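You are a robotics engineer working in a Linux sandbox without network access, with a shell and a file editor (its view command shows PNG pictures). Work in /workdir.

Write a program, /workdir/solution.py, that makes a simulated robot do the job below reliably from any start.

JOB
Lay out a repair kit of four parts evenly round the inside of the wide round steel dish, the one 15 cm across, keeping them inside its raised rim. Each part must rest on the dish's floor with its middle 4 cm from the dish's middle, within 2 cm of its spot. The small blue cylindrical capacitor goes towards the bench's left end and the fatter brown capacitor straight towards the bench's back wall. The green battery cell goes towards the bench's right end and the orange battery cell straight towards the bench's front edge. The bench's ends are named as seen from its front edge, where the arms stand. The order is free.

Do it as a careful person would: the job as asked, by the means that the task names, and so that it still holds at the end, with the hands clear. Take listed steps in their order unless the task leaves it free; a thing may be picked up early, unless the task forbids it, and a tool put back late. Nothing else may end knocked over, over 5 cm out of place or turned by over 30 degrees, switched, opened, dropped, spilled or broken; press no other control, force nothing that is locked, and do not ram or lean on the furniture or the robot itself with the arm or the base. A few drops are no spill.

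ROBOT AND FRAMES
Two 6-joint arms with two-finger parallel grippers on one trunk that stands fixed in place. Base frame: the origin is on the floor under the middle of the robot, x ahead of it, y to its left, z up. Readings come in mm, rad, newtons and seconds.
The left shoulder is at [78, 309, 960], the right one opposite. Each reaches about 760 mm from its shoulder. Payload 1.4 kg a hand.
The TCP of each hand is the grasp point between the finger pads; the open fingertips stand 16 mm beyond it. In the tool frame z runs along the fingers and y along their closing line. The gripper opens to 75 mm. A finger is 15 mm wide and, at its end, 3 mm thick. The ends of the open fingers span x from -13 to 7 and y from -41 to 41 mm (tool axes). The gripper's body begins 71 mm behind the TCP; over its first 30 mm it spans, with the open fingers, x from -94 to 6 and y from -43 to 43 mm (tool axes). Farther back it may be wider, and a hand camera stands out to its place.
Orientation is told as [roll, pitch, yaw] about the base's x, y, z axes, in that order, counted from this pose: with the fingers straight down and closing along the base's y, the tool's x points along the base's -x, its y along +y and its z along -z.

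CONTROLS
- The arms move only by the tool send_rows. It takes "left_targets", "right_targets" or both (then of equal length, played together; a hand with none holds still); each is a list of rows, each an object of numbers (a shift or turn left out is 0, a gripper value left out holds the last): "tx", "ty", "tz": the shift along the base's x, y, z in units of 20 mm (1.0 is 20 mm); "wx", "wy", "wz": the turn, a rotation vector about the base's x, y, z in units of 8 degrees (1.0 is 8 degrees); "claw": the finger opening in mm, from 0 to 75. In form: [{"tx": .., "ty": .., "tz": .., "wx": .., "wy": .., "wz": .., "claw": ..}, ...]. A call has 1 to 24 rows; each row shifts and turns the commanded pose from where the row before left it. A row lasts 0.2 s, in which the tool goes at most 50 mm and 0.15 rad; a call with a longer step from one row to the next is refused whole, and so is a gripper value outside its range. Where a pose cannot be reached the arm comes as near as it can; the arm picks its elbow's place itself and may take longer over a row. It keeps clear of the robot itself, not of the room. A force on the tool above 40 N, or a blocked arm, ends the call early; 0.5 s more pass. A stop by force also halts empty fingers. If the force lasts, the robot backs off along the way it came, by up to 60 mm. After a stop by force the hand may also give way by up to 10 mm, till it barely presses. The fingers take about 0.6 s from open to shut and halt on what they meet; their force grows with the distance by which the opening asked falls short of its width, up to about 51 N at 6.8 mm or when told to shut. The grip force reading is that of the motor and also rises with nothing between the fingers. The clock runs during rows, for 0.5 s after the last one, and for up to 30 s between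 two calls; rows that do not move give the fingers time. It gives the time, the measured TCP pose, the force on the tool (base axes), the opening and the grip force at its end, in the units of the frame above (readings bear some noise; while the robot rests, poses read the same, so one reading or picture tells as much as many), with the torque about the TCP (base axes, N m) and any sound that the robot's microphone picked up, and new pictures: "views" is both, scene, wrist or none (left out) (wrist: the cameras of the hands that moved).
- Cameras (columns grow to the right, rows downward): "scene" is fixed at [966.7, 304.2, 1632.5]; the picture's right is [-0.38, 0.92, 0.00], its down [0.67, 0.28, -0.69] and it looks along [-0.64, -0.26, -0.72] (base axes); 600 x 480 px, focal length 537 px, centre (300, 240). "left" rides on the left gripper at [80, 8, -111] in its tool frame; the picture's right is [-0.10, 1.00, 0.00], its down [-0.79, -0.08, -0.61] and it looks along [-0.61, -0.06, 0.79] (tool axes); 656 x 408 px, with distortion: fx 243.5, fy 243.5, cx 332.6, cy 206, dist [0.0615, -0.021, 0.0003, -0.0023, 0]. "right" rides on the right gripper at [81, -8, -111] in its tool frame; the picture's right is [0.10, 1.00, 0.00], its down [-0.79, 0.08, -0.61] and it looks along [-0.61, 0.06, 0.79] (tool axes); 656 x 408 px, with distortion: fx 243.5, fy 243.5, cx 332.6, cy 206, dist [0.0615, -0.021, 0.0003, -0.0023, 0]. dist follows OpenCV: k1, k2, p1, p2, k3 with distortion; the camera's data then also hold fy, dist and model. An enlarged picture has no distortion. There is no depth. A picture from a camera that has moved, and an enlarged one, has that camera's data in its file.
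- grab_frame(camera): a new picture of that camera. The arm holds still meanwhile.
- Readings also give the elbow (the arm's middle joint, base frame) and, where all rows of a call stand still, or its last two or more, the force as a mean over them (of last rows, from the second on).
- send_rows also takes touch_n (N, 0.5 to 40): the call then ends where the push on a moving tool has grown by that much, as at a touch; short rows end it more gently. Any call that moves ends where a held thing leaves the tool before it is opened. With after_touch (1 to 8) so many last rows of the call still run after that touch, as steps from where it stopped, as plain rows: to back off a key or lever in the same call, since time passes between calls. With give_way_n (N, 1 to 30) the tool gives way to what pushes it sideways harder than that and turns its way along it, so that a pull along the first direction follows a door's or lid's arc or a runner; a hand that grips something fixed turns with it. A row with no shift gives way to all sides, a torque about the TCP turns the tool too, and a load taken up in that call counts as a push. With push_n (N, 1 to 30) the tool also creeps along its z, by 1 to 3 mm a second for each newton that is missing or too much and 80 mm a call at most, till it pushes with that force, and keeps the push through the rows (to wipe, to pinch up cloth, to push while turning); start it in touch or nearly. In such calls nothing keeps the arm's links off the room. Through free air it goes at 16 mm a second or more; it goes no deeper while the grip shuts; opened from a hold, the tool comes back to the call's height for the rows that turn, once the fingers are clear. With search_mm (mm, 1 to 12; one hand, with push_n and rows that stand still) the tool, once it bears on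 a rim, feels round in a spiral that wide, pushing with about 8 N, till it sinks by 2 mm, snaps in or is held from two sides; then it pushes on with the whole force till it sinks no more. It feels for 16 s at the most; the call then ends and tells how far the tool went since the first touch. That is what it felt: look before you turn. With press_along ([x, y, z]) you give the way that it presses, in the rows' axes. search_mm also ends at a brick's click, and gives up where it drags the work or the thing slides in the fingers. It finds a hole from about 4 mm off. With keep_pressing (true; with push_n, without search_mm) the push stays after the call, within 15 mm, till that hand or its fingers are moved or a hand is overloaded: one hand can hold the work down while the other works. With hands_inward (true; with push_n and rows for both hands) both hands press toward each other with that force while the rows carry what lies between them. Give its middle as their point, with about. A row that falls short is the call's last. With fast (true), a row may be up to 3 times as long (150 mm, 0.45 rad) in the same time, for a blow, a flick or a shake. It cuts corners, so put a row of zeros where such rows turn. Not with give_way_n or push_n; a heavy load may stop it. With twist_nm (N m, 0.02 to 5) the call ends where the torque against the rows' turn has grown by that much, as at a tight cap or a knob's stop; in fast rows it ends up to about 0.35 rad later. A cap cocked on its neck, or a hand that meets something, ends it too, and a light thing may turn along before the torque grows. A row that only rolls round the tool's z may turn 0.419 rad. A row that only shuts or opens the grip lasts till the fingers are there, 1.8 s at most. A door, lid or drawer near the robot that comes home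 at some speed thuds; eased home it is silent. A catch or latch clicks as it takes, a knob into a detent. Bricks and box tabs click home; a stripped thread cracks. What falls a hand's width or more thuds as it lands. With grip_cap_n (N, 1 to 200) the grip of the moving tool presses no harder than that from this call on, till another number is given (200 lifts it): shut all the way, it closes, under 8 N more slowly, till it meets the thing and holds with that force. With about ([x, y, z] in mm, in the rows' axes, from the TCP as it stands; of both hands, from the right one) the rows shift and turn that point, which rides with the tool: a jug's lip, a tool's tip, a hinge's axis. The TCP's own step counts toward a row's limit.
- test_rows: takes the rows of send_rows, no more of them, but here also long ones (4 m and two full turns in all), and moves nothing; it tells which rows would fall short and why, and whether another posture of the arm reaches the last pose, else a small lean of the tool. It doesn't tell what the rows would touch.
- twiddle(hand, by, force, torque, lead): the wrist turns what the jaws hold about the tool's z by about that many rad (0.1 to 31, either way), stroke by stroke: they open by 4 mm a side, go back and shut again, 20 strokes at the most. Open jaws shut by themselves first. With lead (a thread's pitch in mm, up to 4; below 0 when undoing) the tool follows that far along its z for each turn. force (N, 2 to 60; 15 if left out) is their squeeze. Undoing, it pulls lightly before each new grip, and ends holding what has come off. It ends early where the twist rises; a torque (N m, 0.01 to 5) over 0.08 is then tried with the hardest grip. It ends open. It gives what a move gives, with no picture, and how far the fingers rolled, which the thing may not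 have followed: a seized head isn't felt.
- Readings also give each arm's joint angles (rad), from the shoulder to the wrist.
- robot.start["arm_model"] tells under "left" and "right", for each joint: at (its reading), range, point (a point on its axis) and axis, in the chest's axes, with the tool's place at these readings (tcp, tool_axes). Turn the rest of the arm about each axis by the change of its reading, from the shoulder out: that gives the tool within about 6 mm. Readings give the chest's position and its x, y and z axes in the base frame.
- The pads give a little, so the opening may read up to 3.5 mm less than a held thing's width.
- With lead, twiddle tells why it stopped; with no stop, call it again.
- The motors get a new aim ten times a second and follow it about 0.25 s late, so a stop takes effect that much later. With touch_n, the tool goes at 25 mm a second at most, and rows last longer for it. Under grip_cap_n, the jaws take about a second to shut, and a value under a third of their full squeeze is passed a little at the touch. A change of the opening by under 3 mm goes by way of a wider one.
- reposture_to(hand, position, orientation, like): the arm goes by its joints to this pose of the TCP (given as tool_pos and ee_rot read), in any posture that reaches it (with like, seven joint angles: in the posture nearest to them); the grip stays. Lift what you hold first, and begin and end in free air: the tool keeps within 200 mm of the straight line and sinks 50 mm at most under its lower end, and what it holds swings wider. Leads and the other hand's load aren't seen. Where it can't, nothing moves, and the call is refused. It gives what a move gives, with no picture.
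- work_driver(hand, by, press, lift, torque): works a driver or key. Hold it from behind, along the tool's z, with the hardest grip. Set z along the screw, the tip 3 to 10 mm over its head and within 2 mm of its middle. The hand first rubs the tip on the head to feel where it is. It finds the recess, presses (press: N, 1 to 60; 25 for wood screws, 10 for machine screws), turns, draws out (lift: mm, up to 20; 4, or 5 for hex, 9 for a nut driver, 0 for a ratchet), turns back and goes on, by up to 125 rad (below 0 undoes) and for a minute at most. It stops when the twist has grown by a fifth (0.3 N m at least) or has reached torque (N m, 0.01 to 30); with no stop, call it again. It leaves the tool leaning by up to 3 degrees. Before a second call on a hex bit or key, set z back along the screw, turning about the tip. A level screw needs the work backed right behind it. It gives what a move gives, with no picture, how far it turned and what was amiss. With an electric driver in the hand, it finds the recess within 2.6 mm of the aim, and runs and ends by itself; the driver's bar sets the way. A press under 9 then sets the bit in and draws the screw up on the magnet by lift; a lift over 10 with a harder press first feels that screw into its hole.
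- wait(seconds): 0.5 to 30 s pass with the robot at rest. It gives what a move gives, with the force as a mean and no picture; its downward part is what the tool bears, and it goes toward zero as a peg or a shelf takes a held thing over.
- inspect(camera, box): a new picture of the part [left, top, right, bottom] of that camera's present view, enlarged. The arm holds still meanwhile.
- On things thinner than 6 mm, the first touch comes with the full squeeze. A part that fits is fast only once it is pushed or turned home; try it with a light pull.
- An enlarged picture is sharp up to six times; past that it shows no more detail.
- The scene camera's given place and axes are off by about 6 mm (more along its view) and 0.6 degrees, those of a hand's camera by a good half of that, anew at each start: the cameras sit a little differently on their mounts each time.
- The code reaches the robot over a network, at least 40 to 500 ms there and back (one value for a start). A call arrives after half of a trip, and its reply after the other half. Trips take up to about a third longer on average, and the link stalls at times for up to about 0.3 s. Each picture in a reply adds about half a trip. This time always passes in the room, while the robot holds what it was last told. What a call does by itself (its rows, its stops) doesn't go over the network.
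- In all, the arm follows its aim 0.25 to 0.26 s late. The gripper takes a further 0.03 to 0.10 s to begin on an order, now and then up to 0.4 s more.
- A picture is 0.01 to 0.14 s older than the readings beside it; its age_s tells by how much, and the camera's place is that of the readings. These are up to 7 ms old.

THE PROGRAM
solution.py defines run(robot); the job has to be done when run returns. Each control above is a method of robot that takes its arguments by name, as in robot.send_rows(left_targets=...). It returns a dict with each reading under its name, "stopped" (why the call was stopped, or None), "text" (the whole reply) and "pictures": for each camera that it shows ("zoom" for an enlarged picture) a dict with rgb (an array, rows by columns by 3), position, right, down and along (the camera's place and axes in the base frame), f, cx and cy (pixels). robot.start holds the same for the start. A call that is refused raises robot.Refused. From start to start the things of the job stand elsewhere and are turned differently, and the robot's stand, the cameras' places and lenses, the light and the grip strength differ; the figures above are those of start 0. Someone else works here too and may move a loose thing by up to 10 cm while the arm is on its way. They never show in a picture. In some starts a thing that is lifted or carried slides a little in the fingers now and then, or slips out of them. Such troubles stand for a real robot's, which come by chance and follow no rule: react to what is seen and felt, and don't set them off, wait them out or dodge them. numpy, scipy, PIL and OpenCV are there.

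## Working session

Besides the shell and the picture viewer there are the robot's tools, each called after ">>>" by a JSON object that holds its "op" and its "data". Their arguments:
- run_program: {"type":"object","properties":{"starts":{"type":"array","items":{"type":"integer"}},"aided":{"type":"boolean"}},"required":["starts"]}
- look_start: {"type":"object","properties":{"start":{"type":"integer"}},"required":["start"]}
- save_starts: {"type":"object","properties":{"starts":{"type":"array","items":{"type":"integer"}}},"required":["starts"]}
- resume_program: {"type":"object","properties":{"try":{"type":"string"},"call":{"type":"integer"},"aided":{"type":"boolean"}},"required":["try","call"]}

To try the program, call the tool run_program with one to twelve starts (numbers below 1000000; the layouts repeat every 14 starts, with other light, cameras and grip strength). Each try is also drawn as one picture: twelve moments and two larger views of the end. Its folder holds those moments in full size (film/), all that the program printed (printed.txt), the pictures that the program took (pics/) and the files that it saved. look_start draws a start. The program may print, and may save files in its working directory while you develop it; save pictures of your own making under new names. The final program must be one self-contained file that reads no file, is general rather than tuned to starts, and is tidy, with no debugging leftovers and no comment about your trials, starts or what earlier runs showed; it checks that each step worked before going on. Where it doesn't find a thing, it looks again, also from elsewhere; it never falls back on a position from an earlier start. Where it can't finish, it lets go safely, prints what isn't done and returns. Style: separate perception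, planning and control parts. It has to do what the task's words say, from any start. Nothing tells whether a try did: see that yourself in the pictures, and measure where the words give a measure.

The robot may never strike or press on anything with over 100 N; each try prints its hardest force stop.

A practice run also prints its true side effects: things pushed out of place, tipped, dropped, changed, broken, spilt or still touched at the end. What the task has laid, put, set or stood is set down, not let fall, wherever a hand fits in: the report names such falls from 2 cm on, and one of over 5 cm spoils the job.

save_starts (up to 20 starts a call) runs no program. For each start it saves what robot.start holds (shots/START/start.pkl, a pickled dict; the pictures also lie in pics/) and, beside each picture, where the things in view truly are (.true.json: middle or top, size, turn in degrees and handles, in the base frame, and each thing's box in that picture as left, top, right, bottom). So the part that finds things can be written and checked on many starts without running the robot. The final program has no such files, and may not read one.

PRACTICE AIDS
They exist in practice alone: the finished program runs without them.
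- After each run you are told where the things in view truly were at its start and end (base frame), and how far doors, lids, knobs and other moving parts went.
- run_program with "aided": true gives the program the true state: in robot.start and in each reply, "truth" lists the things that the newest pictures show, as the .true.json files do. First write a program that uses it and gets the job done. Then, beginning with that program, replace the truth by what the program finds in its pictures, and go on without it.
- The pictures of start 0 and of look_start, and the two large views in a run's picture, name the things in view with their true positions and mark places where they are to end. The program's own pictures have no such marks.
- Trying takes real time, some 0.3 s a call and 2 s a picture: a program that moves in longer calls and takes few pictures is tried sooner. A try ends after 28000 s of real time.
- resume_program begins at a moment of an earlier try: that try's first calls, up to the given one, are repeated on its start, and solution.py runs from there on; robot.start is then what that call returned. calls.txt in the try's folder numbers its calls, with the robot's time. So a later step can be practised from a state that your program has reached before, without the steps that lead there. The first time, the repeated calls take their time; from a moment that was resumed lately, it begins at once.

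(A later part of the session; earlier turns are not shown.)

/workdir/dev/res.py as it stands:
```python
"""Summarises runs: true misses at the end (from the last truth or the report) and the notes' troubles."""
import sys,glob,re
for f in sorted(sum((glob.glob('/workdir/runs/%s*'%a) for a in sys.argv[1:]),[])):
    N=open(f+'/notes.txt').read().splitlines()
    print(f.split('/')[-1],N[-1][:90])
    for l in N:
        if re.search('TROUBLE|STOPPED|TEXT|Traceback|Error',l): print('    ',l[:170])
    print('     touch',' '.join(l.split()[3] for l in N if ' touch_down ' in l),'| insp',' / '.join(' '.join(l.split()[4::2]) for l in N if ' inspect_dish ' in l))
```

>>> {"op": "run_program", "data": {"starts": [100,101,102,103,104,105,106,107,108,109,110,111]}}

```text
start 100: the program ran to its end; ended at 464 s after 302 calls; force stops 0; side effects: none; picture: runs/014_start100/film.png
truly, at the start (base frame, mm): capacitor middle [531.0, 266.0, 856.0], turned -90.0 degrees; steel parts dish middle [509.0, 93.0, 871.0], turned -90.0 degrees; capacitor middle [591.0, 318.0, 858.0], turned -90.0 degrees; battery cell middle [428.0, -263.0, 857.0], turned -90.0 degrees; battery cell middle [603.0, -262.0, 857.0], turned -90.0 degrees; blue wiping cloth middle [474.0, 828.0, 851.0]; windowed chip middle [653.0, 528.0, 859.0], turned -92.0 degrees
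truly, at the end (base frame, mm): capacitor middle [513.0, 131.0, 870.0], turned -1.0 degrees; steel parts dish middle [509.0, 93.0, 871.0], turned -90.0 degrees; capacitor middle [548.0, 93.0, 872.0], turned 108.0 degrees; battery cell middle [505.0, 58.0, 871.0], turned -162.0 degrees; battery cell middle [470.0, 89.0, 871.0], turned -110.0 degrees
truly, parts that move: colour trimmer turns from 0 (shut) to 240 (open) degrees: 40 at the start, 40 to 40 on the way, 40 at the end; test key slides from 0 (shut) to 2 (open) mm: -0 at the start, -0 to -0 on the way, -0 at the end; tester socket lever turns from 0 (shut) to 85 (open) degrees: 0 at the start, 0 to 0 on the way, 0 at the end
All four parts lie on their spots.
calls 302 time 462.8 cpu 115

start 101: the program ran to its end; ended at 435 s after 266 calls; force stops 0; side effects: none; picture: runs/014_start101/film.png
truly, at the start (base frame, mm): capacitor middle [407.0, 216.0, 856.0], turned -90.0 degrees; steel parts dish middle [423.0, 85.0, 871.0], turned -90.0 degrees; capacitor middle [439.0, 278.0, 858.0], turned -90.0 degrees; battery cell middle [478.0, -306.0, 857.0], turned -90.0 degrees; battery cell middle [531.0, -289.0, 857.0], turned -90.0 degrees; blue wiping cloth middle [424.0, 778.0, 851.0]; windowed chip middle [603.0, 478.0, 859.0], turned -92.0 degrees; spare memory chip middle [602.0, 535.0, 858.0], turned -95.0 degrees; chip tray middle [622.0, 500.0, 854.0], turned -90.0 degrees; tester socket lever middle [635.0, 389.0, 901.0], turned to 0.0 degrees (shut 0.0, open 85.0); windowed chip middle [641.0, 478.0, 859.0], turned -87.0 degrees; spare memory chip middle [642.0, 535.0, 858.0], turned -86.0 degrees; flux brush middle [592.0, 700.0, 860.0], turned -86.0 degrees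; test key middle [642.0, 330.0, 878.0], slid to -0.0 (shut 0.0, open 2.0); processor chip middle [672.0, -26.0, 861.0], turned -90.0 degrees
truly, at the end (base frame, mm): capacitor middle [423.0, 126.0, 870.0], turned 8.0 degrees; steel parts dish middle [423.0, 85.0, 871.0], turned -90.0 degrees; capacitor middle [462.0, 86.0, 872.0], turned 89.0 degrees; battery cell middle [421.0, 44.0, 871.0], turned 170.0 degrees; battery cell middle [382.0, 84.0, 871.0], turned -91.0 degrees; red test probe middle [584.0, -366.0, 856.0], turned -90.0 degrees; red banana plug middle [616.0, -345.0, 855.0], turned 63.0 degrees
truly, parts that move: tester socket lever turns from 0 (shut) to 85 (open) degrees: 0 at the start, 0 to 0 on the way, 0 at the end; test key slides from 0 (shut) to 2 (open) mm: -0 at the start, -0 to -0 on the way, -0 at the end; colour trimmer turns from 0 (shut) to 240 (open) degrees: 40 at the start, 40 to 40 on the way, 40 at the end; eraser timer dial turns from 0 (shut) to 270 (open) degrees: 0 at the start, 0 to 0 on the way, 0 at the end
All four parts lie on their spots.
calls 266 time 433.2 cpu 113

start 102: the program ran to its end; ended at 469 s after 292 calls; force stops 0; side effects: none; picture: runs/014_start102/film.png
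truly, at the start (base frame, mm): capacitor middle [508.0, 259.0, 856.0], turned -90.0 degrees; steel parts dish middle [477.0, 76.0, 871.0], turned -90.0 degrees; capacitor middle [549.0, 244.0, 858.0], turned -90.0 degrees; battery cell middle [407.0, -265.0, 857.0], turned -90.0 degrees; battery cell middle [570.0, -247.0, 857.0], turned -90.0 degrees; windowed chip middle [653.0, 528.0, 859.0], turned -92.0 degrees; spare memory chip middle [652.0, 585.0, 858.0], turned -95.0 degrees; blue wiping cloth middle [474.0, 828.0, 851.0]
truly, at the end (base frame, mm): capacitor middle [533.0, 104.0, 870.0], turned 11.0 degrees; steel parts dish middle [530.0, 62.0, 871.0], turned -93.0 degrees; capacitor middle [574.0, 56.0, 872.0], turned -69.0 degrees; battery cell middle [532.0, 28.0, 871.0], turned -161.0 degrees; battery cell middle [493.0, 62.0, 871.0], turned -119.0 degrees
truly, parts that move: test key slides from 0 (shut) to 2 (open) mm: -0 at the start, -0 to -0 on the way, -0 at the end; tester socket lever turns from 0 (shut) to 85 (open) degrees: 0 at the start, 0 to 0 on the way, 0 at the end; colour trimmer turns from 0 (shut) to 240 (open) degrees: 40 at the start, 40 to 40 on the way, 40 at the end
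All four parts lie on their spots.
calls 292 time 467.1 cpu 116

start 103: the program ran to its end; ended at 545 s after 290 calls; force stops 0; side effects: none; picture: runs/014_start103/film.png
truly, at the start (base frame, mm): capacitor middle [429.0, 237.0, 856.0], turned -90.0 degrees; steel parts dish middle [424.0, -63.0, 871.0], turned -90.0 degrees; capacitor middle [528.0, 190.0, 858.0], turned -90.0 degrees; battery cell middle [449.0, -330.0, 857.0], turned -90.0 degrees; battery cell middle [534.0, -316.0, 857.0], turned -90.0 degrees; windowed chip middle [653.0, 478.0, 859.0], turned -92.0 degrees; spare memory chip middle [652.0, 535.0, 858.0], turned -95.0 degrees; blue wiping cloth middle [474.0, 778.0, 851.0]; tester socket lever middle [685.0, 389.0, 901.0], turned to 0.0 degrees (shut 0.0, open 85.0); chip tray middle [672.0, 500.0, 854.0], turned -90.0 degrees; windowed chip middle [691.0, 478.0, 859.0], turned -87.0 degrees
truly, at the end (base frame, mm): capacitor middle [423.0, -25.0, 870.0], turned 169.0 degrees; steel parts dish middle [424.0, -63.0, 871.0], turned -90.0 degrees; capacitor middle [466.0, -69.0, 872.0], turned -69.0 degrees; battery cell middle [425.0, -103.0, 871.0], turned 169.0 degrees; battery cell middle [382.0, -64.0, 871.0], turned 101.0 degrees; red test probe middle [634.0, -366.0, 856.0], turned -90.0 degrees
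truly, parts that move: tester socket lever turns from 0 (shut) to 85 (open) degrees: 0 at the start, 0 to 0 on the way, 0 at the end; colour trimmer turns from 0 (shut) to 240 (open) degrees: 40 at the start, 40 to 40 on the way, 40 at the end; test key slides from 0 (shut) to 2 (open) mm: -0 at the start, -0 to -0 on the way, -0 at the end
All four parts lie on their spots.
calls 290 time 543.0 cpu 112

start 104: the program ran to its end; ended at 412 s after 271 calls; force stops 0; side effects: none; picture: runs/014_start104/film.png
truly, at the start (base frame, mm): capacitor middle [465.0, 205.0, 856.0], turned -90.0 degrees; steel parts dish middle [434.0, -14.0, 871.0], turned -90.0 degrees; capacitor middle [603.0, 193.0, 858.0], turned -90.0 degrees; battery cell middle [423.0, -374.0, 857.0], turned -90.0 degrees; battery cell middle [592.0, -359.0, 857.0], turned -90.0 degrees; blue wiping cloth middle [474.0, 728.0, 851.0]; windowed chip middle [653.0, 428.0, 859.0], turned -92.0 degrees; spare memory chip middle [652.0, 485.0, 858.0], turned -95.0 degrees; chip tray middle [672.0, 450.0, 854.0], turned -90.0 degrees; tester socket lever middle [685.0, 339.0, 901.0], turned to 0.0 degrees (shut 0.0, open 85.0); windowed chip middle [691.0, 428.0, 859.0], turned -87.0 degrees; flux brush middle [642.0, 650.0, 860.0], turned -86.0 degrees; spare memory chip middle [692.0, 485.0, 858.0], turned -86.0 degrees
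truly, at the end (base frame, mm): capacitor middle [428.0, 28.0, 870.0], turned -178.0 degrees; steel parts dish middle [434.0, -14.0, 871.0], turned -90.0 degrees; capacitor middle [472.0, -17.0, 872.0], turned -78.0 degrees; battery cell middle [436.0, -53.0, 871.0], turned 0.0 degrees; battery cell middle [392.0, -13.0, 871.0], turned 92.0 degrees; red test probe middle [634.0, -416.0, 856.0], turned -90.0 degrees
truly, parts that move: tester socket lever turns from 0 (shut) to 85 (open) degrees: 0 at the start, 0 to 0 on the way, 0 at the end; colour trimmer turns from 0 (shut) to 240 (open) degrees: 40 at the start, 40 to 40 on the way, 40 at the end; test key slides from 0 (shut) to 2 (open) mm: -0 at the start, -0 to -0 on the way, -0 at the end; top tool cabinet drawer slides from 0 (shut) to 335 (open) mm: 0 at the start, 0 to 0 on the way, 0 at the end
All four parts lie on their spots.
calls 271 time 410.7 cpu 113

start 105: the program ran to its end; ended at 483 s after 311 calls; force stops 0; side effects: none; picture: runs/014_start105/film.png
truly, at the start (base frame, mm): capacitor middle [380.0, 174.0, 856.0], turned -90.0 degrees; steel parts dish middle [428.0, -138.0, 871.0], turned -90.0 degrees; capacitor middle [498.0, 310.0, 858.0], turned -90.0 degrees; battery cell middle [441.0, -365.0, 857.0], turned -90.0 degrees; battery cell middle [524.0, -376.0, 857.0], turned -90.0 degrees; windowed chip middle [653.0, 428.0, 859.0], turned -92.0 degrees; spare memory chip middle [652.0, 485.0, 858.0], turned -95.0 degrees; blue wiping cloth middle [474.0, 728.0, 851.0]; chip tray middle [672.0, 450.0, 854.0], turned -90.0 degrees; tester socket lever middle [685.0, 339.0, 901.0], turned to 0.0 degrees (shut 0.0, open 85.0); windowed chip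 middle [691.0, 428.0, 859.0], turned -87.0 degrees; spare memory chip middle [692.0, 485.0, 858.0], turned -86.0 degrees; flux brush middle [642.0, 650.0, 860.0], turned -86.0 degrees; test key middle [692.0, 280.0, 878.0], slid to -0.0 (shut 0.0, open 2.0)
truly, at the end (base frame, mm): capacitor middle [429.0, -99.0, 870.0], turned 10.0 degrees; steel parts dish middle [428.0, -138.0, 871.0], turned -90.0 degrees; capacitor middle [468.0, -145.0, 872.0], turned -71.0 degrees; battery cell middle [425.0, -178.0, 871.0], turned 179.0 degrees; battery cell middle [387.0, -136.0, 871.0], turned 100.0 degrees; red test probe middle [634.0, -416.0, 856.0], turned -90.0 degrees
truly, parts that move: tester socket lever turns from 0 (shut) to 85 (open) degrees: 0 at the start, 0 to 0 on the way, 0 at the end; test key slides from 0 (shut) to 2 (open) mm: -0 at the start, -0 to -0 on the way, -0 at the end; eraser timer dial turns from 0 (shut) to 270 (open) degrees: 0 at the start, 0 to 0 on the way, 0 at the end; colour trimmer turns from 0 (shut) to 240 (open) degrees: 40 at the start, 40 to 40 on the way, 40 at the end
Setback: the fingers shut to 20.5 mm, which isn't the blue capacitor's width.
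All four parts lie on their spots.
calls 311 time 482.0 cpu 126

start 106: the program ran to its end; ended at 492 s after 271 calls; force stops 0; side effects: none; picture: runs/014_start106/film.png
truly, at the start (base frame, mm): capacitor middle [431.0, 293.0, 856.0], turned -90.0 degrees; steel parts dish middle [494.0, 18.0, 871.0], turned -90.0 degrees; capacitor middle [492.0, 316.0, 858.0], turned -90.0 degrees; battery cell middle [499.0, -278.0, 857.0], turned -90.0 degrees; battery cell middle [602.0, -263.0, 857.0], turned -90.0 degrees
truly, at the end (base frame, mm): capacitor middle [493.0, 59.0, 870.0], turned 178.0 degrees; steel parts dish middle [494.0, 18.0, 871.0], turned -90.0 degrees; capacitor middle [538.0, 11.0, 872.0], turned -71.0 degrees; battery cell middle [493.0, -15.0, 871.0], turned 171.0 degrees; battery cell middle [451.0, 16.0, 871.0], turned -91.0 degrees; red test probe middle [634.0, -366.0, 856.0], turned -90.0 degrees
truly, parts that move: tester socket lever turns from 0 (shut) to 85 (open) degrees: 0 at the start, 0 to 0 on the way, 0 at the end; colour trimmer turns from 0 (shut) to 240 (open) degrees: 40 at the start, 40 to 40 on the way, 40 at the end; test key slides from 0 (shut) to 2 (open) mm: -0 at the start, -0 to -0 on the way, -0 at the end; eraser timer dial turns from 0 (shut) to 270 (open) degrees: 0 at the start, 0 to 0 on the way, 0 at the end
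All four parts lie on their spots.
calls 271 time 489.9 cpu 108

start 107: the program ran to its end; ended at 712 s after 399 calls; force stops 0; side effects: none; picture: runs/014_start107/film.png
truly, at the start (base frame, mm): capacitor middle [555.0, 286.0, 856.0], turned -90.0 degrees; steel parts dish middle [555.0, 69.0, 871.0], turned -90.0 degrees; capacitor middle [615.0, 393.0, 858.0], turned -90.0 degrees; battery cell middle [554.0, -290.0, 857.0], turned -90.0 degrees; battery cell middle [581.0, -276.0, 857.0], turned -90.0 degrees; blue wiping cloth middle [524.0, 778.0, 851.0]
truly, at the end (base frame, mm): capacitor middle [551.0, 108.0, 870.0], turned 169.0 degrees; steel parts dish middle [555.0, 69.0, 871.0], turned -90.0 degrees; capacitor middle [591.0, 71.0, 872.0], turned 108.0 degrees; battery cell middle [556.0, 35.0, 871.0], turned 160.0 degrees; battery cell middle [519.0, 74.0, 871.0], turned -140.0 degrees
truly, parts that move: test key slides from 0 (shut) to 2 (open) mm: -0 at the start, -0 to -0 on the way, -0 at the end; tester socket lever turns from 0 (shut) to 85 (open) degrees: 0 at the start, 0 to 0 on the way, 0 at the end; colour trimmer turns from 0 (shut) to 240 (open) degrees: 40 at the start, 40 to 40 on the way, 40 at the end; eraser timer dial turns from 0 (shut) to 270 (open) degrees: 0 at the start, 0 to 0 on the way, 0 at the end
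Setback: the fingers shut to 15.9 mm, which isn't the brown capacitor's width.
Setback: the fingers don't come down beside the brown capacitor.
All four parts lie on their spots.
calls 399 time 710.3 cpu 146

start 108: the program ran to its end; ended at 484 s after 313 calls; force stops 0; side effects: none; picture: runs/014_start108/film.png
truly, at the start (base frame, mm): capacitor middle [484.0, 230.0, 856.0], turned -90.0 degrees; steel parts dish middle [564.0, 29.0, 871.0], turned -90.0 degrees; capacitor middle [557.0, 205.0, 858.0], turned -90.0 degrees; battery cell middle [391.0, -283.0, 857.0], turned -90.0 degrees; battery cell middle [476.0, -265.0, 857.0], turned -90.0 degrees; blue wiping cloth middle [473.0, 778.0, 851.0]; windowed chip middle [653.0, 478.0, 859.0], turned -92.0 degrees; spare memory chip middle [652.0, 535.0, 858.0], turned -95.0 degrees; chip tray middle [672.0, 500.0, 854.0], turned -90.0 degrees; tester socket lever middle [685.0, 390.0, 901.0], turned to 0.0 degrees (shut 0.0, open 85.0)
truly, at the end (base frame, mm): capacitor middle [559.0, 69.0, 870.0], turned 150.0 degrees; steel parts dish middle [564.0, 29.0, 871.0], turned -90.0 degrees; capacitor middle [609.0, 25.0, 872.0], turned -65.0 degrees; battery cell middle [562.0, -5.0, 871.0], turned -161.0 degrees; battery cell middle [525.0, 27.0, 871.0], turned -130.0 degrees; red test probe middle [634.0, -366.0, 856.0], turned -90.0 degrees
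truly, parts that move: tester socket lever turns from 0 (shut) to 85 (open) degrees: 0 at the start, 0 to 0 on the way, 0 at the end; colour trimmer turns from 0 (shut) to 240 (open) degrees: 40 at the start, 40 to 40 on the way, 40 at the end; test key slides from 0 (shut) to 2 (open) mm: -0 at the start, -0 to -0 on the way, -0 at the end
All four parts lie on their spots.
calls 313 time 482.7 cpu 115

start 109: the program ran to its end; ended at 444 s after 272 calls; force stops 0; side effects: none; picture: runs/014_start109/film.png
truly, at the start (base frame, mm): capacitor middle [441.0, 247.0, 856.0], turned -90.0 degrees; steel parts dish middle [486.0, -29.0, 871.0], turned -90.0 degrees; capacitor middle [548.0, 196.0, 858.0], turned -90.0 degrees; battery cell middle [526.0, -332.0, 857.0], turned -90.0 degrees; battery cell middle [632.0, -323.0, 857.0], turned -90.0 degrees
truly, at the end (base frame, mm): capacitor middle [481.0, 13.0, 870.0], turned 169.0 degrees; steel parts dish middle [486.0, -29.0, 871.0], turned -90.0 degrees; capacitor middle [528.0, -33.0, 872.0], turned -71.0 degrees; battery cell middle [486.0, -69.0, 871.0], turned -11.0 degrees; battery cell middle [443.0, -27.0, 871.0], turned 90.0 degrees
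truly, parts that move: test key slides from 0 (shut) to 2 (open) mm: -0 at the start, -0 to -0 on the way, -0 at the end; colour trimmer turns from 0 (shut) to 240 (open) degrees: 40 at the start, 40 to 40 on the way, 40 at the end; tester socket lever turns from 0 (shut) to 85 (open) degrees: 0 at the start, 0 to 0 on the way, 0 at the end
All four parts lie on their spots.
calls 272 time 442.7 cpu 112

start 110: the program ran to its end; ended at 462 s after 286 calls; force stops 0; side effects: none; picture: runs/014_start110/film.png
truly, at the start (base frame, mm): capacitor middle [466.0, 269.0, 856.0], turned -90.0 degrees; steel parts dish middle [508.0, 83.0, 871.0], turned -90.0 degrees; capacitor middle [591.0, 317.0, 858.0], turned -90.0 degrees; battery cell middle [455.0, -265.0, 857.0], turned -90.0 degrees; battery cell middle [583.0, -256.0, 857.0], turned -90.0 degrees; windowed chip middle [653.0, 528.0, 859.0], turned -92.0 degrees; spare memory chip middle [652.0, 585.0, 858.0], turned -95.0 degrees; blue wiping cloth middle [474.0, 828.0, 851.0]
truly, at the end (base frame, mm): capacitor middle [505.0, 123.0, 870.0], turned 178.0 degrees; steel parts dish middle [508.0, 83.0, 871.0], turned -90.0 degrees; capacitor middle [542.0, 83.0, 872.0], turned 98.0 degrees; battery cell middle [502.0, 49.0, 871.0], turned 165.0 degrees; battery cell middle [470.0, 81.0, 871.0], turned -119.0 degrees; red test probe middle [634.0, -316.0, 856.0], turned -90.0 degrees
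truly, parts that move: colour trimmer turns from 0 (shut) to 240 (open) degrees: 40 at the start, 40 to 40 on the way, 40 at the end; test key slides from 0 (shut) to 2 (open) mm: -0 at the start, -0 to -0 on the way, -0 at the end; tester socket lever turns from 0 (shut) to 85 (open) degrees: 0 at the start, 0 to 0 on the way, 0 at the end
All four parts lie on their spots.
calls 286 time 460.3 cpu 116

start 111: the program ran to its end; ended at 441 s after 272 calls; force stops 0; side effects: none; picture: runs/014_start111/film.png
truly, at the start (base frame, mm): capacitor middle [398.0, 266.0, 856.0], turned -90.0 degrees; steel parts dish middle [525.0, 28.0, 871.0], turned -90.0 degrees; capacitor middle [553.0, 223.0, 858.0], turned -90.0 degrees; battery cell middle [458.0, -280.0, 857.0], turned -90.0 degrees; battery cell middle [594.0, -271.0, 857.0], turned -90.0 degrees; blue wiping cloth middle [474.0, 778.0, 851.0]; windowed chip middle [653.0, 478.0, 859.0], turned -92.0 degrees; spare memory chip middle [652.0, 535.0, 858.0], turned -95.0 degrees; chip tray middle [672.0, 500.0, 854.0], turned -90.0 degrees; tester socket lever middle [685.0, 389.0, 901.0], turned to 0.0 degrees (shut 0.0, open 85.0)
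truly, at the end (base frame, mm): capacitor middle [523.0, 69.0, 870.0], turned -170.0 degrees; steel parts dish middle [525.0, 28.0, 871.0], turned -90.0 degrees; capacitor middle [567.0, 25.0, 872.0], turned -81.0 degrees; battery cell middle [527.0, -6.0, 871.0], turned 172.0 degrees; battery cell middle [489.0, 32.0, 871.0], turned -100.0 degrees; red test probe middle [634.0, -366.0, 856.0], turned -90.0 degrees
truly, parts that move: tester socket lever turns from 0 (shut) to 85 (open) degrees: 0 at the start, 0 to 0 on the way, 0 at the end; colour trimmer turns from 0 (shut) to 240 (open) degrees: 40 at the start, 40 to 40 on the way, 40 at the end; test key slides from 0 (shut) to 2 (open) mm: -0 at the start, -0 to -0 on the way, -0 at the end
All four parts lie on their spots.
calls 272 time 439.8 cpu 109
```

```bash
cd /workdir; ls runs/014_start102; cat > dev/miss.py <<'E'
import sys,numpy as np
# rows: start, blue, dish, brown, green, orange (x y each)
for l in sys.stdin:
    if not l.strip(): continue
    n,*v=map(float,l.split()); b,d,br,g,o=np.reshape(v,(5,2))
    print(int(n),np.round([np.linalg.norm(p-d-s) for p,s in((b,(0,40)),(br,(40,0)),(g,(0,-40)),(o,(-40,0)))],1))
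E
python dev/miss.py <<'E'
100 513 131 509 93 548 93 505 58 470 89
101 423 126 423 85 462 86 421 44 382 84
102 533 104 530 62 574 56 532 28 493 62
103 423 -25 424 -63 466 -69 425 -103 382 -64
104 428 28 434 -14 472 -17 436 -53 392 -13
105 429 -99 428 -138 468 -145 425 -178 387 -136
106 493 59 494 18 538 11 493 -15 451 16
107 551 108 555 69 591 71 556 35 519 74
108 559 69 564 29 609 25 562 -5 525 27
109 481 13 486 -29 528 -33 486 -69 443 -27
110 505 123 508 83 542 83 502 49 470 81
111 523 69 525 28 567 25 527 -6 489 32
E
python dev/res.py 014; grep -n "find_dish\|survey\|travel" runs/014_start102/notes.txt | cut -c1-130 | head -70
```

```text
calls.txt
film
film.png
log.pkl
notes.txt
pics
printed.txt
solution.py
100 [4.5 1.  6.4 4.1]
101 [1.  1.4 2.2 1.4]
102 [3.6 7.2 6.3 3. ]
103 [2.2 6.3 1.  2.2]
104 [6.3 3.6 2.2 2.2]
105 [1.4 7.  3.  2.2]
106 [1.4 8.1 7.1 3.6]
107 [4.1 4.5 6.1 6.4]
108 [5.  6.4 6.3 2.2]
109 [5.4 4.5 0.  3.6]
110 [3.  6.  8.5 2.8]
111 [2.2 3.6 6.3 5.7]
014_start100 302 t463 survey  blu 2 bro 4 gre 6 ora 5
     touch 2.73 -0.24 -3.50 2.34 -1.02 -2.27 2.60 5.27 3.13 -0.13 | insp 2 233 326 381 / 2 4 326 381 / 1 1 6 381 / 1 3 6 4 / 2 4 6 5
014_start101 266 t433 survey  blu 4 bro 1 gre 1 ora 2
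     touch -1.16 -0.11 1.70 2.03 -4.00 2.98 1.93 0.87 | insp 96 3 355 402 / 3 1 355 402 / 3 2 2 402 / 3 2 1 2 / 4 1 1 2
014_start102 292 t467 survey  blu 4 bro 6 gre 7 ora 5
     touch 1.22 -0.43 -1.64 0.50 -1.17 0.94 -1.00 2.03 -0.05 | insp 2 185 316 325 / 3 6 314 322 / 1 8 6 322 / 2 6 6 4 / 4 6 7 5
014_start103 290 t543 survey  blu 2 bro 3 gre 2 ora 1
     touch 0.35 2.08 -2.85 -1.79 -5.20 0.50 -1.66 -1.88 -1.01 | insp 2 266 228 293 / 2 3 228 294 / 2 2 2 294 / 2 3 1 1 / 2 3 2 1
014_start104 271 t411 survey  blu 4 bro 3 gre 2 ora 3
     touch -3.21 -1.12 3.41 0.40 -0.38 -0.31 -0.33 0.89 | insp 3 246 322 399 / 4 2 322 399 / 5 3 3 399 / 4 2 2 3 / 4 3 2 3
014_start105 311 t482 survey  blu 4 bro 4 gre 2 ora 2
     36 t68 TROUBLE the fingers shut to 20.5 mm, which isn't the blue capacitor's width
     touch -1.71 -2.14 0.93 2.36 1.79 -0.76 0.27 -0.41 -0.65 | insp 280 3 189 275 / 3 6 189 275 / 4 3 1 275 / 4 4 2 2 / 4 4 2 2
014_start106 271 t490 survey  blu 1 bro 5 gre 6 ora 4
     touch -2.35 -0.41 0.98 0.25 -1.95 1.80 1.16 -0.80 | insp 3 307 257 318 / 1 3 256 319 / 3 5 7 318 / 2 4 7 3 / 1 5 6 4
014_start107 399 t710 survey  blu 1 bro 1 gre 8 ora 7
     96 t188 TEXT left hand out of reach, approached as far as the arm can: row 1 (row 1: the arm can't take that pose from this posture; short by 0.0 mm and 0.052 rad)
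     96 t188 TROUBLE the fingers shut to 15.9 mm, which isn't the brown capacitor's width
     166 t300 TROUBLE the fingers don't come down beside the brown capacitor
     touch -0.87 -0.36 -2.15 -4.91 2.54 2.58 -3.05 -0.86 -4.57 1.20 -0.14 1.37 1.39 | insp 0 328 318 351 / 0 0 318 350 / 2 1 7 351 / 2 2 8 7 / 1 1 8 7
014_start108 313 t483 survey  blu 3 bro 4 gre 7 ora 1
     touch -7.05 1.29 0.81 3.73 -0.35 0.39 -4.80 0.74 0.63 0.69 -0.65 | insp 3 186 320 296 / 3 5 320 296 / 2 6 6 296 / 1 6 6 3 / 3 4 7 1
014_start109 272 t443 survey  blu 3 bro 0 gre 1 ora 3
     touch -3.63 -0.34 -0.22 -1.12 -2.87 0.00 4.28 0.55 | insp 4 229 266 348 / 4 1 266 347 / 4 1 1 347 / 3 1 1 3 / 3 0 1 3
014_start110 286 t460 survey  blu 1 bro 5 gre 8 ora 4
     touch -2.81 -0.18 -0.25 -1.37 0.59 -4.13 5.54 -2.17 | insp 1 242 313 358 / 1 5 313 357 / 2 5 10 357 / 1 5 10 3 / 1 5 8 4
014_start111 272 t440 survey  blu 2 bro 4 gre 6 ora 7
     touch -3.05 3.20 1.36 -0.33 -2.53 -0.14 2.63 0.46 | insp 4 199 278 319 / 2 4 278 319 / 2 3 6 319 / 1 2 6 7 / 2 4 6 7
3:1 t3 travel  | left [ 226.2  437.8 1014.7] [-141.    0.   10.] o75.1
4:2 t7 travel  | right [ 221.7 -435.1 1013.9] [140.   0.  10.] o75.2
5:3 t7 find_dish <dish [482.1  69.3 881.9] tilt[ 0.  0. -0.] s0.94> 
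6:4 t7 find_dish <dish [480.3  68.6 879.7] tilt[ 0.  0. -0.] s0.93> 
11:8 t7 survey  blu 151 bro 175 gre 312 ora 352
12:9 t30 travel  | left [453.6  85.6 971.4] [151.   0.  20.] o59.9
14:13 t34 find_dish <dish [481.3  74.8 889.8] tilt[ 0.2 -1.8 -0. ] s0.83> 
15:14 t42 travel  | left [513.1 287.8 933.4] [91. -0. 26.] o28.8
29:39 t78 travel  | left [473.1 115.7 923.1] [-170.    0.   26.] o11.1
30:42 t80 find_dish <dish [512.7  73.8 906.3] tilt[-1.8 -1.8 -0. ] s0.60> 
31:42 t80 find_dish <dish [530.9  58.8 889. ] tilt[-0.4  1.  -0. ] s0.86> 
32:43 t87 travel  | left [520.9  95.6 924.2] [-170.    1.   26.] o11.1
33:46 t89 find_dish <dish [531.4  63.  891.8] tilt[-0.9  0.2 -0. ] s0.92> 
39:63 t113 travel  | left [501.4  81.5 976.4] [154.  -0.  19.] o59.8
40:66 t115 find_dish <dish [530.5  60.7 892.8] tilt[ 0.4  0.3 -0. ] s0.80> 
45:71 t125 travel  | left [ 224.9  438.2 1020.4] [-140.   -0.   10.] o59.8
46:72 t125 find_dish <dish [535.6  55.8 884. ] tilt[ 0.  0. -0.] s0.95> 
47:73 t125 find_dish <dish [533.5  54.7 881.1] tilt[ 0.  0. -0.] s0.91> 
51:76 t125 survey  blu 2 bro 187 gre 314 ora 322
52:78 t144 travel  | left [545.4 275.8 938. ] [91. -6. 32.] o32.2
64:103 t179 travel  | left [559.5  76.1 936.3] [110.  -8.  32.] o14.2
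65:106 t181 find_dish <dish [532.8  59.7 891.7] tilt[-0.2  0.1 -0. ] s0.93> 
71:127 t211 travel  | left [496.6  78.6 984.9] [153.   0.  20.] o59.9
72:130 t213 find_dish <dish [532.7  63.4 888.6] tilt[ 1.9 -0.2 -0. ] s0.81> 
78:136 t225 travel  | left [ 224.5  436.5 1020.6] [-140.   -0.   10.] o59.9
79:137 t225 find_dish <dish [535.8  55.8 884.1] tilt[ 0.  0. -0.] s0.95> 
80:138 t225 find_dish <dish [533.7  54.8 881.2] tilt[ 0.  0. -0.] s0.93> 
83:140 t225 survey  blu 3 bro 6 gre 314 ora 322
84:141 t239 travel  | right [465.3   2.2 976.1] [-143.   -0.   21.] o60.3
86:145 t243 find_dish <dish [531.1  65.3 898.2] tilt[-2.5  0.4 -0. ] s0.82> 
87:146 t249 travel  | right [ 404.8 -285.7  938.1] [-90.   0.  36.] o31.3
104:185 t307 travel  | right [524.1  28.4 939.8] [-160.    4.   37.] o13.4
105:188 t309 find_dish <dish [528.3  68.6 899.4] tilt[-0.7  0.5 -0. ] s0.85> 
111:206 t334 travel  | right [457.   10.6 984.3] [-143.    0.   19.] o60.1
112:209 t336 find_dish <dish [532.2  64.6 895.4] tilt[-0.5 -0.6 -0. ] s0.79> 
119:216 t351 travel  | right [ 222.5 -438.  1018.2] [140.   0.  10.] o60.1
120:217 t351 find_dish <dish [535.7  55.9 884.1] tilt[ 0.  0. -0.] s0.94> 
121:218 t351 find_dish <dish [533.5  54.8 880.9] tilt[ 0.  0. -0.] s0.92> 
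123:219 t351 survey  blu 1 bro 8 gre 6 ora 322
124:221 t364 travel  | right [ 555.3 -273.9  936.4] [-91.   9.  31.] o31.4
136:244 t399 travel  | right [493.8  57.9 933.1] [-120.    0.   32.] o13.8
137:247 t401 find_dish <dish [526.   68.1 899.6] tilt[ 0.9 -0.1 -0. ] s0.87> 
143:265 t426 travel  | right [458.8  11.4 983.7] [-141.   -0.   20.] o59.8
144:268 t428 find_dish <dish [530.7  64.5 898.3] tilt[-0.   0.2 -0. ] s0.82> 
152:276 t443 travel  | right [ 222.5 -438.9 1016.4] [141.   0.  10.] o59.8
153:277 t443 find_dish <dish [535.6  55.9 884. ] tilt[ 0.  0. -0.] s0.94> 
154:278 t443 find_dish <dish [533.5  54.8 881. ] tilt[ 0.  0. -0.] s0.95> 
155:278 t443 survey  blu 2 bro 6 gre 6 ora 4
156:279 t450 travel  | left [505.6  79.8 982.7] [154.   0.  20.] o59.9
157:282 t452 find_dish <dish [531.9  62.9 887.5] tilt[ 0.1  0.4 -0. ] s0.81> 
163:290 t467 travel  | left [ 223.9  436.2 1015.1] [-140.   -0.   10.] o59.9
164:291 t467 find_dish <dish [535.7  55.9 884.1] tilt[ 0.  0. -0.] s0.94> 
165:292 t467 find_dish <dish [533.6  54.9 881. ] tilt[ 0.  0. -0.] s0.95> 
166:292 t467 survey  blu 4 bro 6 gre 7 ora 5
```

View /workdir/runs/014_start107/film.png

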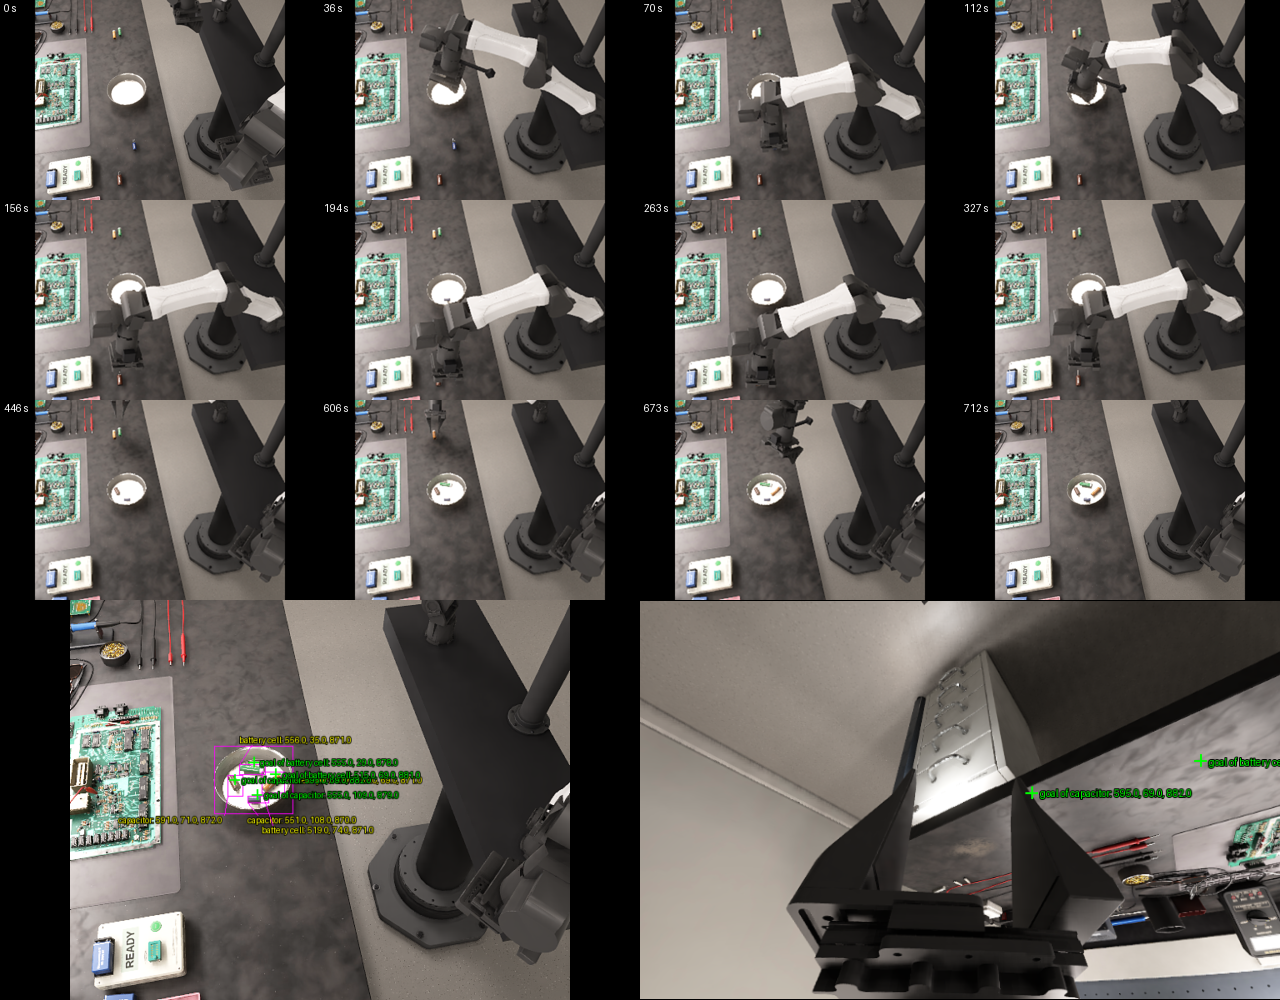

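```bash
cd /workdir; awk '$1>=70 && $1<=200' runs/014_start107/notes.txt | cut -c1-170; echo; awk '$1>=12 && $1<=75' runs/014_start105/notes.txt | cut -c1-170
```

```text
70 t135 find_dish <dish [558.9  79.2 894.7] tilt[-0. -0. -0.] s0.89> 
71 t135 recognise_part <bro [617.8 413.8 860.4] ax[0.01, -1.0, -0.0] m1.55 1> 
72 t135 recognise_part  
73 t135 recognise_part <gre [ 559.9 -275.   859.8] ax[0.02, -1.0, -0.0] m1.82 1> 
74 t135 recognise_part <ora [ 586.8 -261.1  859.8] ax[0.02, -1.0, -0.0] m1.80 1> 
74 t135 survey  blu 0 bro 329 gre 318 ora 351
75 t156 travel  | left [598.4 373.1 943.2] [-90.  18.  32.] o32.3
79 t158 recognise_part <bro [623.8 415.4 860.3] ax[0.0, -1.0, -0.0] m1.70 1> 
79 t158 calibrate_twist  | left [598.6 372.7 943.5] [-90.  18.  32.] o32.3
80 t158 recognise_part <bro [623.6 415.  860.3] ax[-0.02, -1.0, -0.0] m1.67 1> 
80 t158 approach <side 1 lean 32 True <pose [616.7 398.7 880.2] [-91.  18.  32.] o32 c3.3>> 
81 t165 lower  | left [609.3 396.6 907.7] [-91.  18.  33.] o32.3
82 t165 recognise_part <bro [617.5 403.9 868.1] ax[-0.03, -1.0, -0.0] m1.75 1> 
92 t180 touch_down -2.15 7.80 | left [614.1 398.  877.9] [-91.  18.  33.] o32.3
93 t180 recognise_part <bro [618.2 407.5 863.6] ax[-0.05, -1.0, -0.0] m1.55 1> 
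96 t188 TEXT left hand out of reach, approached as far as the arm can: row 1 (row 1: the arm can't take that pose from this posture; short by 0.0 mm and 0.052 rad)
96 t188 release  | left [625.9 397.8 879.7] [-91.  21.  33.] o25.9
96 t188 TROUBLE the fingers shut to 15.9 mm, which isn't the brown capacitor's width
99 t192 lift_off  | left [611.  398.2 909.5] [-91.  20.  33.] o25.7
101 t196 rise  | left [598.9 398.3 934.8] [-91.  19.  33.] o25.7
101 t196 rise  | right [ 221.7 -435.9 1013.8] [140.   0.  10.] o75.3
102 t200 travel  | left [ 227.   439.1 1027.7] [-139.    3.   11.] o25.7
103 t200 find_dish <dish [558.7  83.5 900.4] tilt[-0. -0. -0.] s0.96> 
104 t200 find_dish <dish [558.9  79.2 894.7] tilt[-0. -0. -0.] s0.89> 
105 t200 recognise_part <bro [622.6 414.7 860.4] ax[-0.1, -0.99, -0.0] m1.49 1> 
106 t200 recognise_part  
107 t200 recognise_part <gre [ 560.  -275.1  859.8] ax[0.02, -1.0, -0.0] m1.82 1> 
108 t200 recognise_part <ora [ 586.8 -260.6  859.8] ax[0.02, -1.0, -0.0] m1.80 1> 
108 t200 survey  blu 0 bro 330 gre 318 ora 350
109 t220 travel  | left [605.1 373.4 940.7] [-96.  18.  37.] o32.7
113 t222 recognise_part <bro [628.  417.  860.3] ax[-0.11, -0.99, -0.0] m1.73 1> 
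113 t222 calibrate_twist  | left [605.2 373.3 940.8] [-96.  18.  37.] o32.7
114 t222 recognise_part <bro [628.2 417.4 860.3] ax[-0.1, -0.99, -0.0] m1.75 1> 
114 t222 approach <side 1 lean 37 True <pose [619.5 395.  882. ] [-96.  15.  37.] o32 c3.1>> 
115 t228 lower  | left [613.  394.4 907.2] [-96.  15.  37.] o32.7
116 t228 recognise_part <bro [621.2 400.5 870.6] ax[-0.09, -1.0, -0.0] m1.75 1> 
127 t244 touch_down -4.91 8.50 | left [619.3 393.4 877. ] [-96.  15.  37.] o32.6
128 t244 recognise_part <bro [623.1 409.  863.6] ax[-0.1, -1.0, -0.0] m1.40 1> 
131 t250 lift_off  | left [611.6 394.2 891.9] [-95.  14.  37.] o32.4
132 t252 lower  | left [614.3 400.3 894.7] [-95.  15.  38.] o32.4
133 t252 recognise_part <bro [625.  414.6 863.6] ax[-0.1, -0.99, -0.0] m1.77 1> 
145 t270 touch_down 2.54 8.10 | left [621.9 406.9 877.5] [-96.  17.  38.] o32.8
146 t270 recognise_part <bro [622.1 405.2 863.7] ax[-0.1, -0.99, -0.0] m1.44 1> 
149 t276 lift_off  | left [611.8 407.8 891.2] [-95.  15.  38.] o32.4
150 t277 lower  | left [614.4 402.2 897.7] [-96.  16.  38.] o32.4
151 t277 recognise_part <bro [625.7 410.4 863.7] ax[-0.1, -1.0, -0.0] m1.77 1> 
162 t293 touch_down 2.58 7.80 | left [621.5 402.9 877.6] [-96.  17.  38.] o32.3
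163 t293 recognise_part <bro [622.8 401.8 863.8] ax[-0.12, -0.99, -0.0] m1.36 1> 
166 t300 lift_off  | left [611.8 403.3 894.1] [-96.  15.  37.] o32.6
166 t300 TROUBLE the fingers don't come down beside the brown capacitor
167 t301 lift_off  | left [610.4 404.2 915.9] [-96.  16.  38.] o32.6
168 t303 rise  | left [605.4 404.9 934.5] [-96.  15.  38.] o32.6
168 t303 rise  | right [ 221.7 -435.9 1013.8] [140.   0.  10.] o75.3
169 t308 travel  | left [ 226.3  441.1 1025.9] [-139.    3.   11.] o32.6
170 t308 find_dish <dish [558.7  83.6 900.5] tilt[-0. -0. -0.] s0.96> 
171 t308 find_dish <dish [558.9  79.1 894.6] tilt[-0. -0. -0.] s0.89> 
172 t308 recognise_part <bro [622.4 414.7 860.4] ax[-0.09, -1.0, -0.0] m1.50 1> 
173 t308 recognise_part  
174 t308 recognise_part <gre [ 560.  -275.1  859.7] ax[0.02, -1.0, -0.0] m1.82 1> 
175 t308 recognise_part <ora [ 586.9 -260.   859.7] ax[-0.01, -1.0, -0.0] m1.81 1> 
175 t308 survey  blu 0 bro 330 gre 318 ora 350
176 t327 travel  | left [603.2 376.3 941.1] [-96.  18.  37.] o32.6
180 t329 recognise_part <bro [628.4 417.  860.2] ax[-0.09, -1.0, -0.0] m1.76 1> 
180 t329 calibrate_twist  | left [603.3 376.2 941.2] [-96.  18.  37.] o32.6
181 t329 recognise_part <bro [628.6 417.6 860.2] ax[-0.08, -1.0, -0.0] m1.78 1> 
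181 t329 approach <side 1 lean 37 True <pose [619.8 397.1 881. ] [-95.  18.  37.] o32 c3.2>> 
182 t336 lower  | left [613.1 395.7 906.3] [-94.  18.  38.] o32.6
183 t336 recognise_part <bro [621.6 403.1 869.3] ax[-0.1, -1.0, -0.0] m1.78 1> 
193 t351 touch_down -3.05 8.10 | left [616.5 396.1 877.9] [-95.  18.  38.] o32.5
194 t351 recognise_part <bro [623.1 409.2 863.9] ax[-0.1, -0.99, -0.0] m1.38 1> 
195 t355 grip  | left [623.  396.4 876.9] [-95.  19.  38.] o15.4
198 t360 lift_off  | left [613.1 397.1 900.9] [-94.  17.  37.] o15.4
199 t362 rise  | left [602.8 397.6 932. ] [-94.  16.  38.] o15.4

13 t32 find_dish <dish [ 427.3 -136.6  892.7] tilt[-1.8 -0.5 -0. ] s0.88> 
14 t38 travel  | right [371.4 164.  939. ] [-89.   9.  32.] o28.8
18 t40 recognise_part <blu [369.1 189.3 856.9] ax[-0.09, -1.0, -0.0] m1.73 1> 
18 t40 calibrate_twist  | right [371.3 164.1 939. ] [-85.  11.  33.] o28.8
19 t40 recognise_part <blu [370.3 190.1 856.9] ax[-0.05, -1.0, -0.0] m1.74 1> 
19 t40 approach <side 1 lean 32 True <pose [368.  183.7 869.2] [-93.   9.  32.] o30 c0.8>> 
20 t45 lower  | right [363.2 181.7 892.8] [-92.   9.  32.] o28.8
21 t45 recognise_part <blu [371.  189.8 856.9] ax[-0.04, -1.0, -0.0] m1.64 1> 
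32 t58 touch_down -1.71 8.60 | right [368.6 183.9 867.5] [-92.   9.  32.] o29.0
33 t58 recognise_part <blu [374.4 194.4 854.1] ax[-0.06, -1.0, -0.0] m1.53 1> 
36 t68 release  | right [370.3 185.7 867.3] [-93.  10.  33.] o30.9
36 t68 TROUBLE the fingers shut to 20.5 mm, which isn't the blue capacitor's width
36 t68 rise  | left [ 224.7  439.1 1014.8] [-140.    0.   10.] o74.9
38 t70 lift_off  | right [367.1 183.7 880.8] [-92.   9.  32.] o30.9
39 t72 rise  | right [359.1 185.2 925.3] [-92.   8.  32.] o30.9
41 t80 travel  | right [ 223.  -436.6 1018. ] [140.   0.  10.] o30.9
42 t80 find_dish <dish [ 424.6 -139.9  885.9] tilt[ 0.  0. -0.] s0.95> 
43 t80 find_dish <dish [ 421.9 -141.8  883.2] tilt[ 0.  0. -0.] s0.89> 
44 t80 recognise_part <blu [374.1 180.3 847.4] ax[-0.01, -1.0, -0.0] m1.66 1> 
45 t80 recognise_part <bro [492.9 317.3 848.9] ax[0.0, -1.0, -0.0] m1.77 1> 
46 t80 recognise_part <gre [ 434.6 -366.   848.3] ax[0.02, -1.0, -0.0] m1.86 1> 
47 t80 recognise_part <ora [ 518.2 -376.6  848.3] ax[-0.0, -1.0, -0.0] m1.82 1> 
47 t80 survey  blu 280 bro 454 gre 189 ora 275
49 t100 travel  | left [381.4 -90.  977.6] [129.   0.  21.] o59.9
50 t100 find_camera_shift [-1.   0.4  1.6] 1.00 
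53 t104 find_dish <dish [ 425.7 -146.6  900.7] tilt[ 3.4  0.1 -0. ] s0.89> 
54 t111 travel  | left [481.7 333.7 940. ] [90. -3. 36.] o32.0
58 t113 recognise_part <bro [495.8 336.4 866.4] ax[0.06, -1.0, -0.0] m1.29 0> 
59 t113 recognise_part <bro [495.5 338.6 866.4] ax[0.06, -1.0, -0.0] m1.72 1> 
59 t113 approach <side -1 lean 37 True <pose [494.9 340.  870.2] [94. -3. 37.] o32 c0.1>> 
60 t118 lower  | left [494.2 339.  901. ] [93. -4. 37.] o32.0
61 t118 recognise_part <bro [496.6 332.6 860.4] ax[0.06, -1.0, -0.0] m1.64 0> 
72 t130 touch_down -2.14 8.80 | left [497.5 341.5 868. ] [94. -4. 38.] o32.0
73 t130 recognise_part  
74 t134 grip  | left [494.3 340.5 867.3] [94. -4. 38.] o14.4
```

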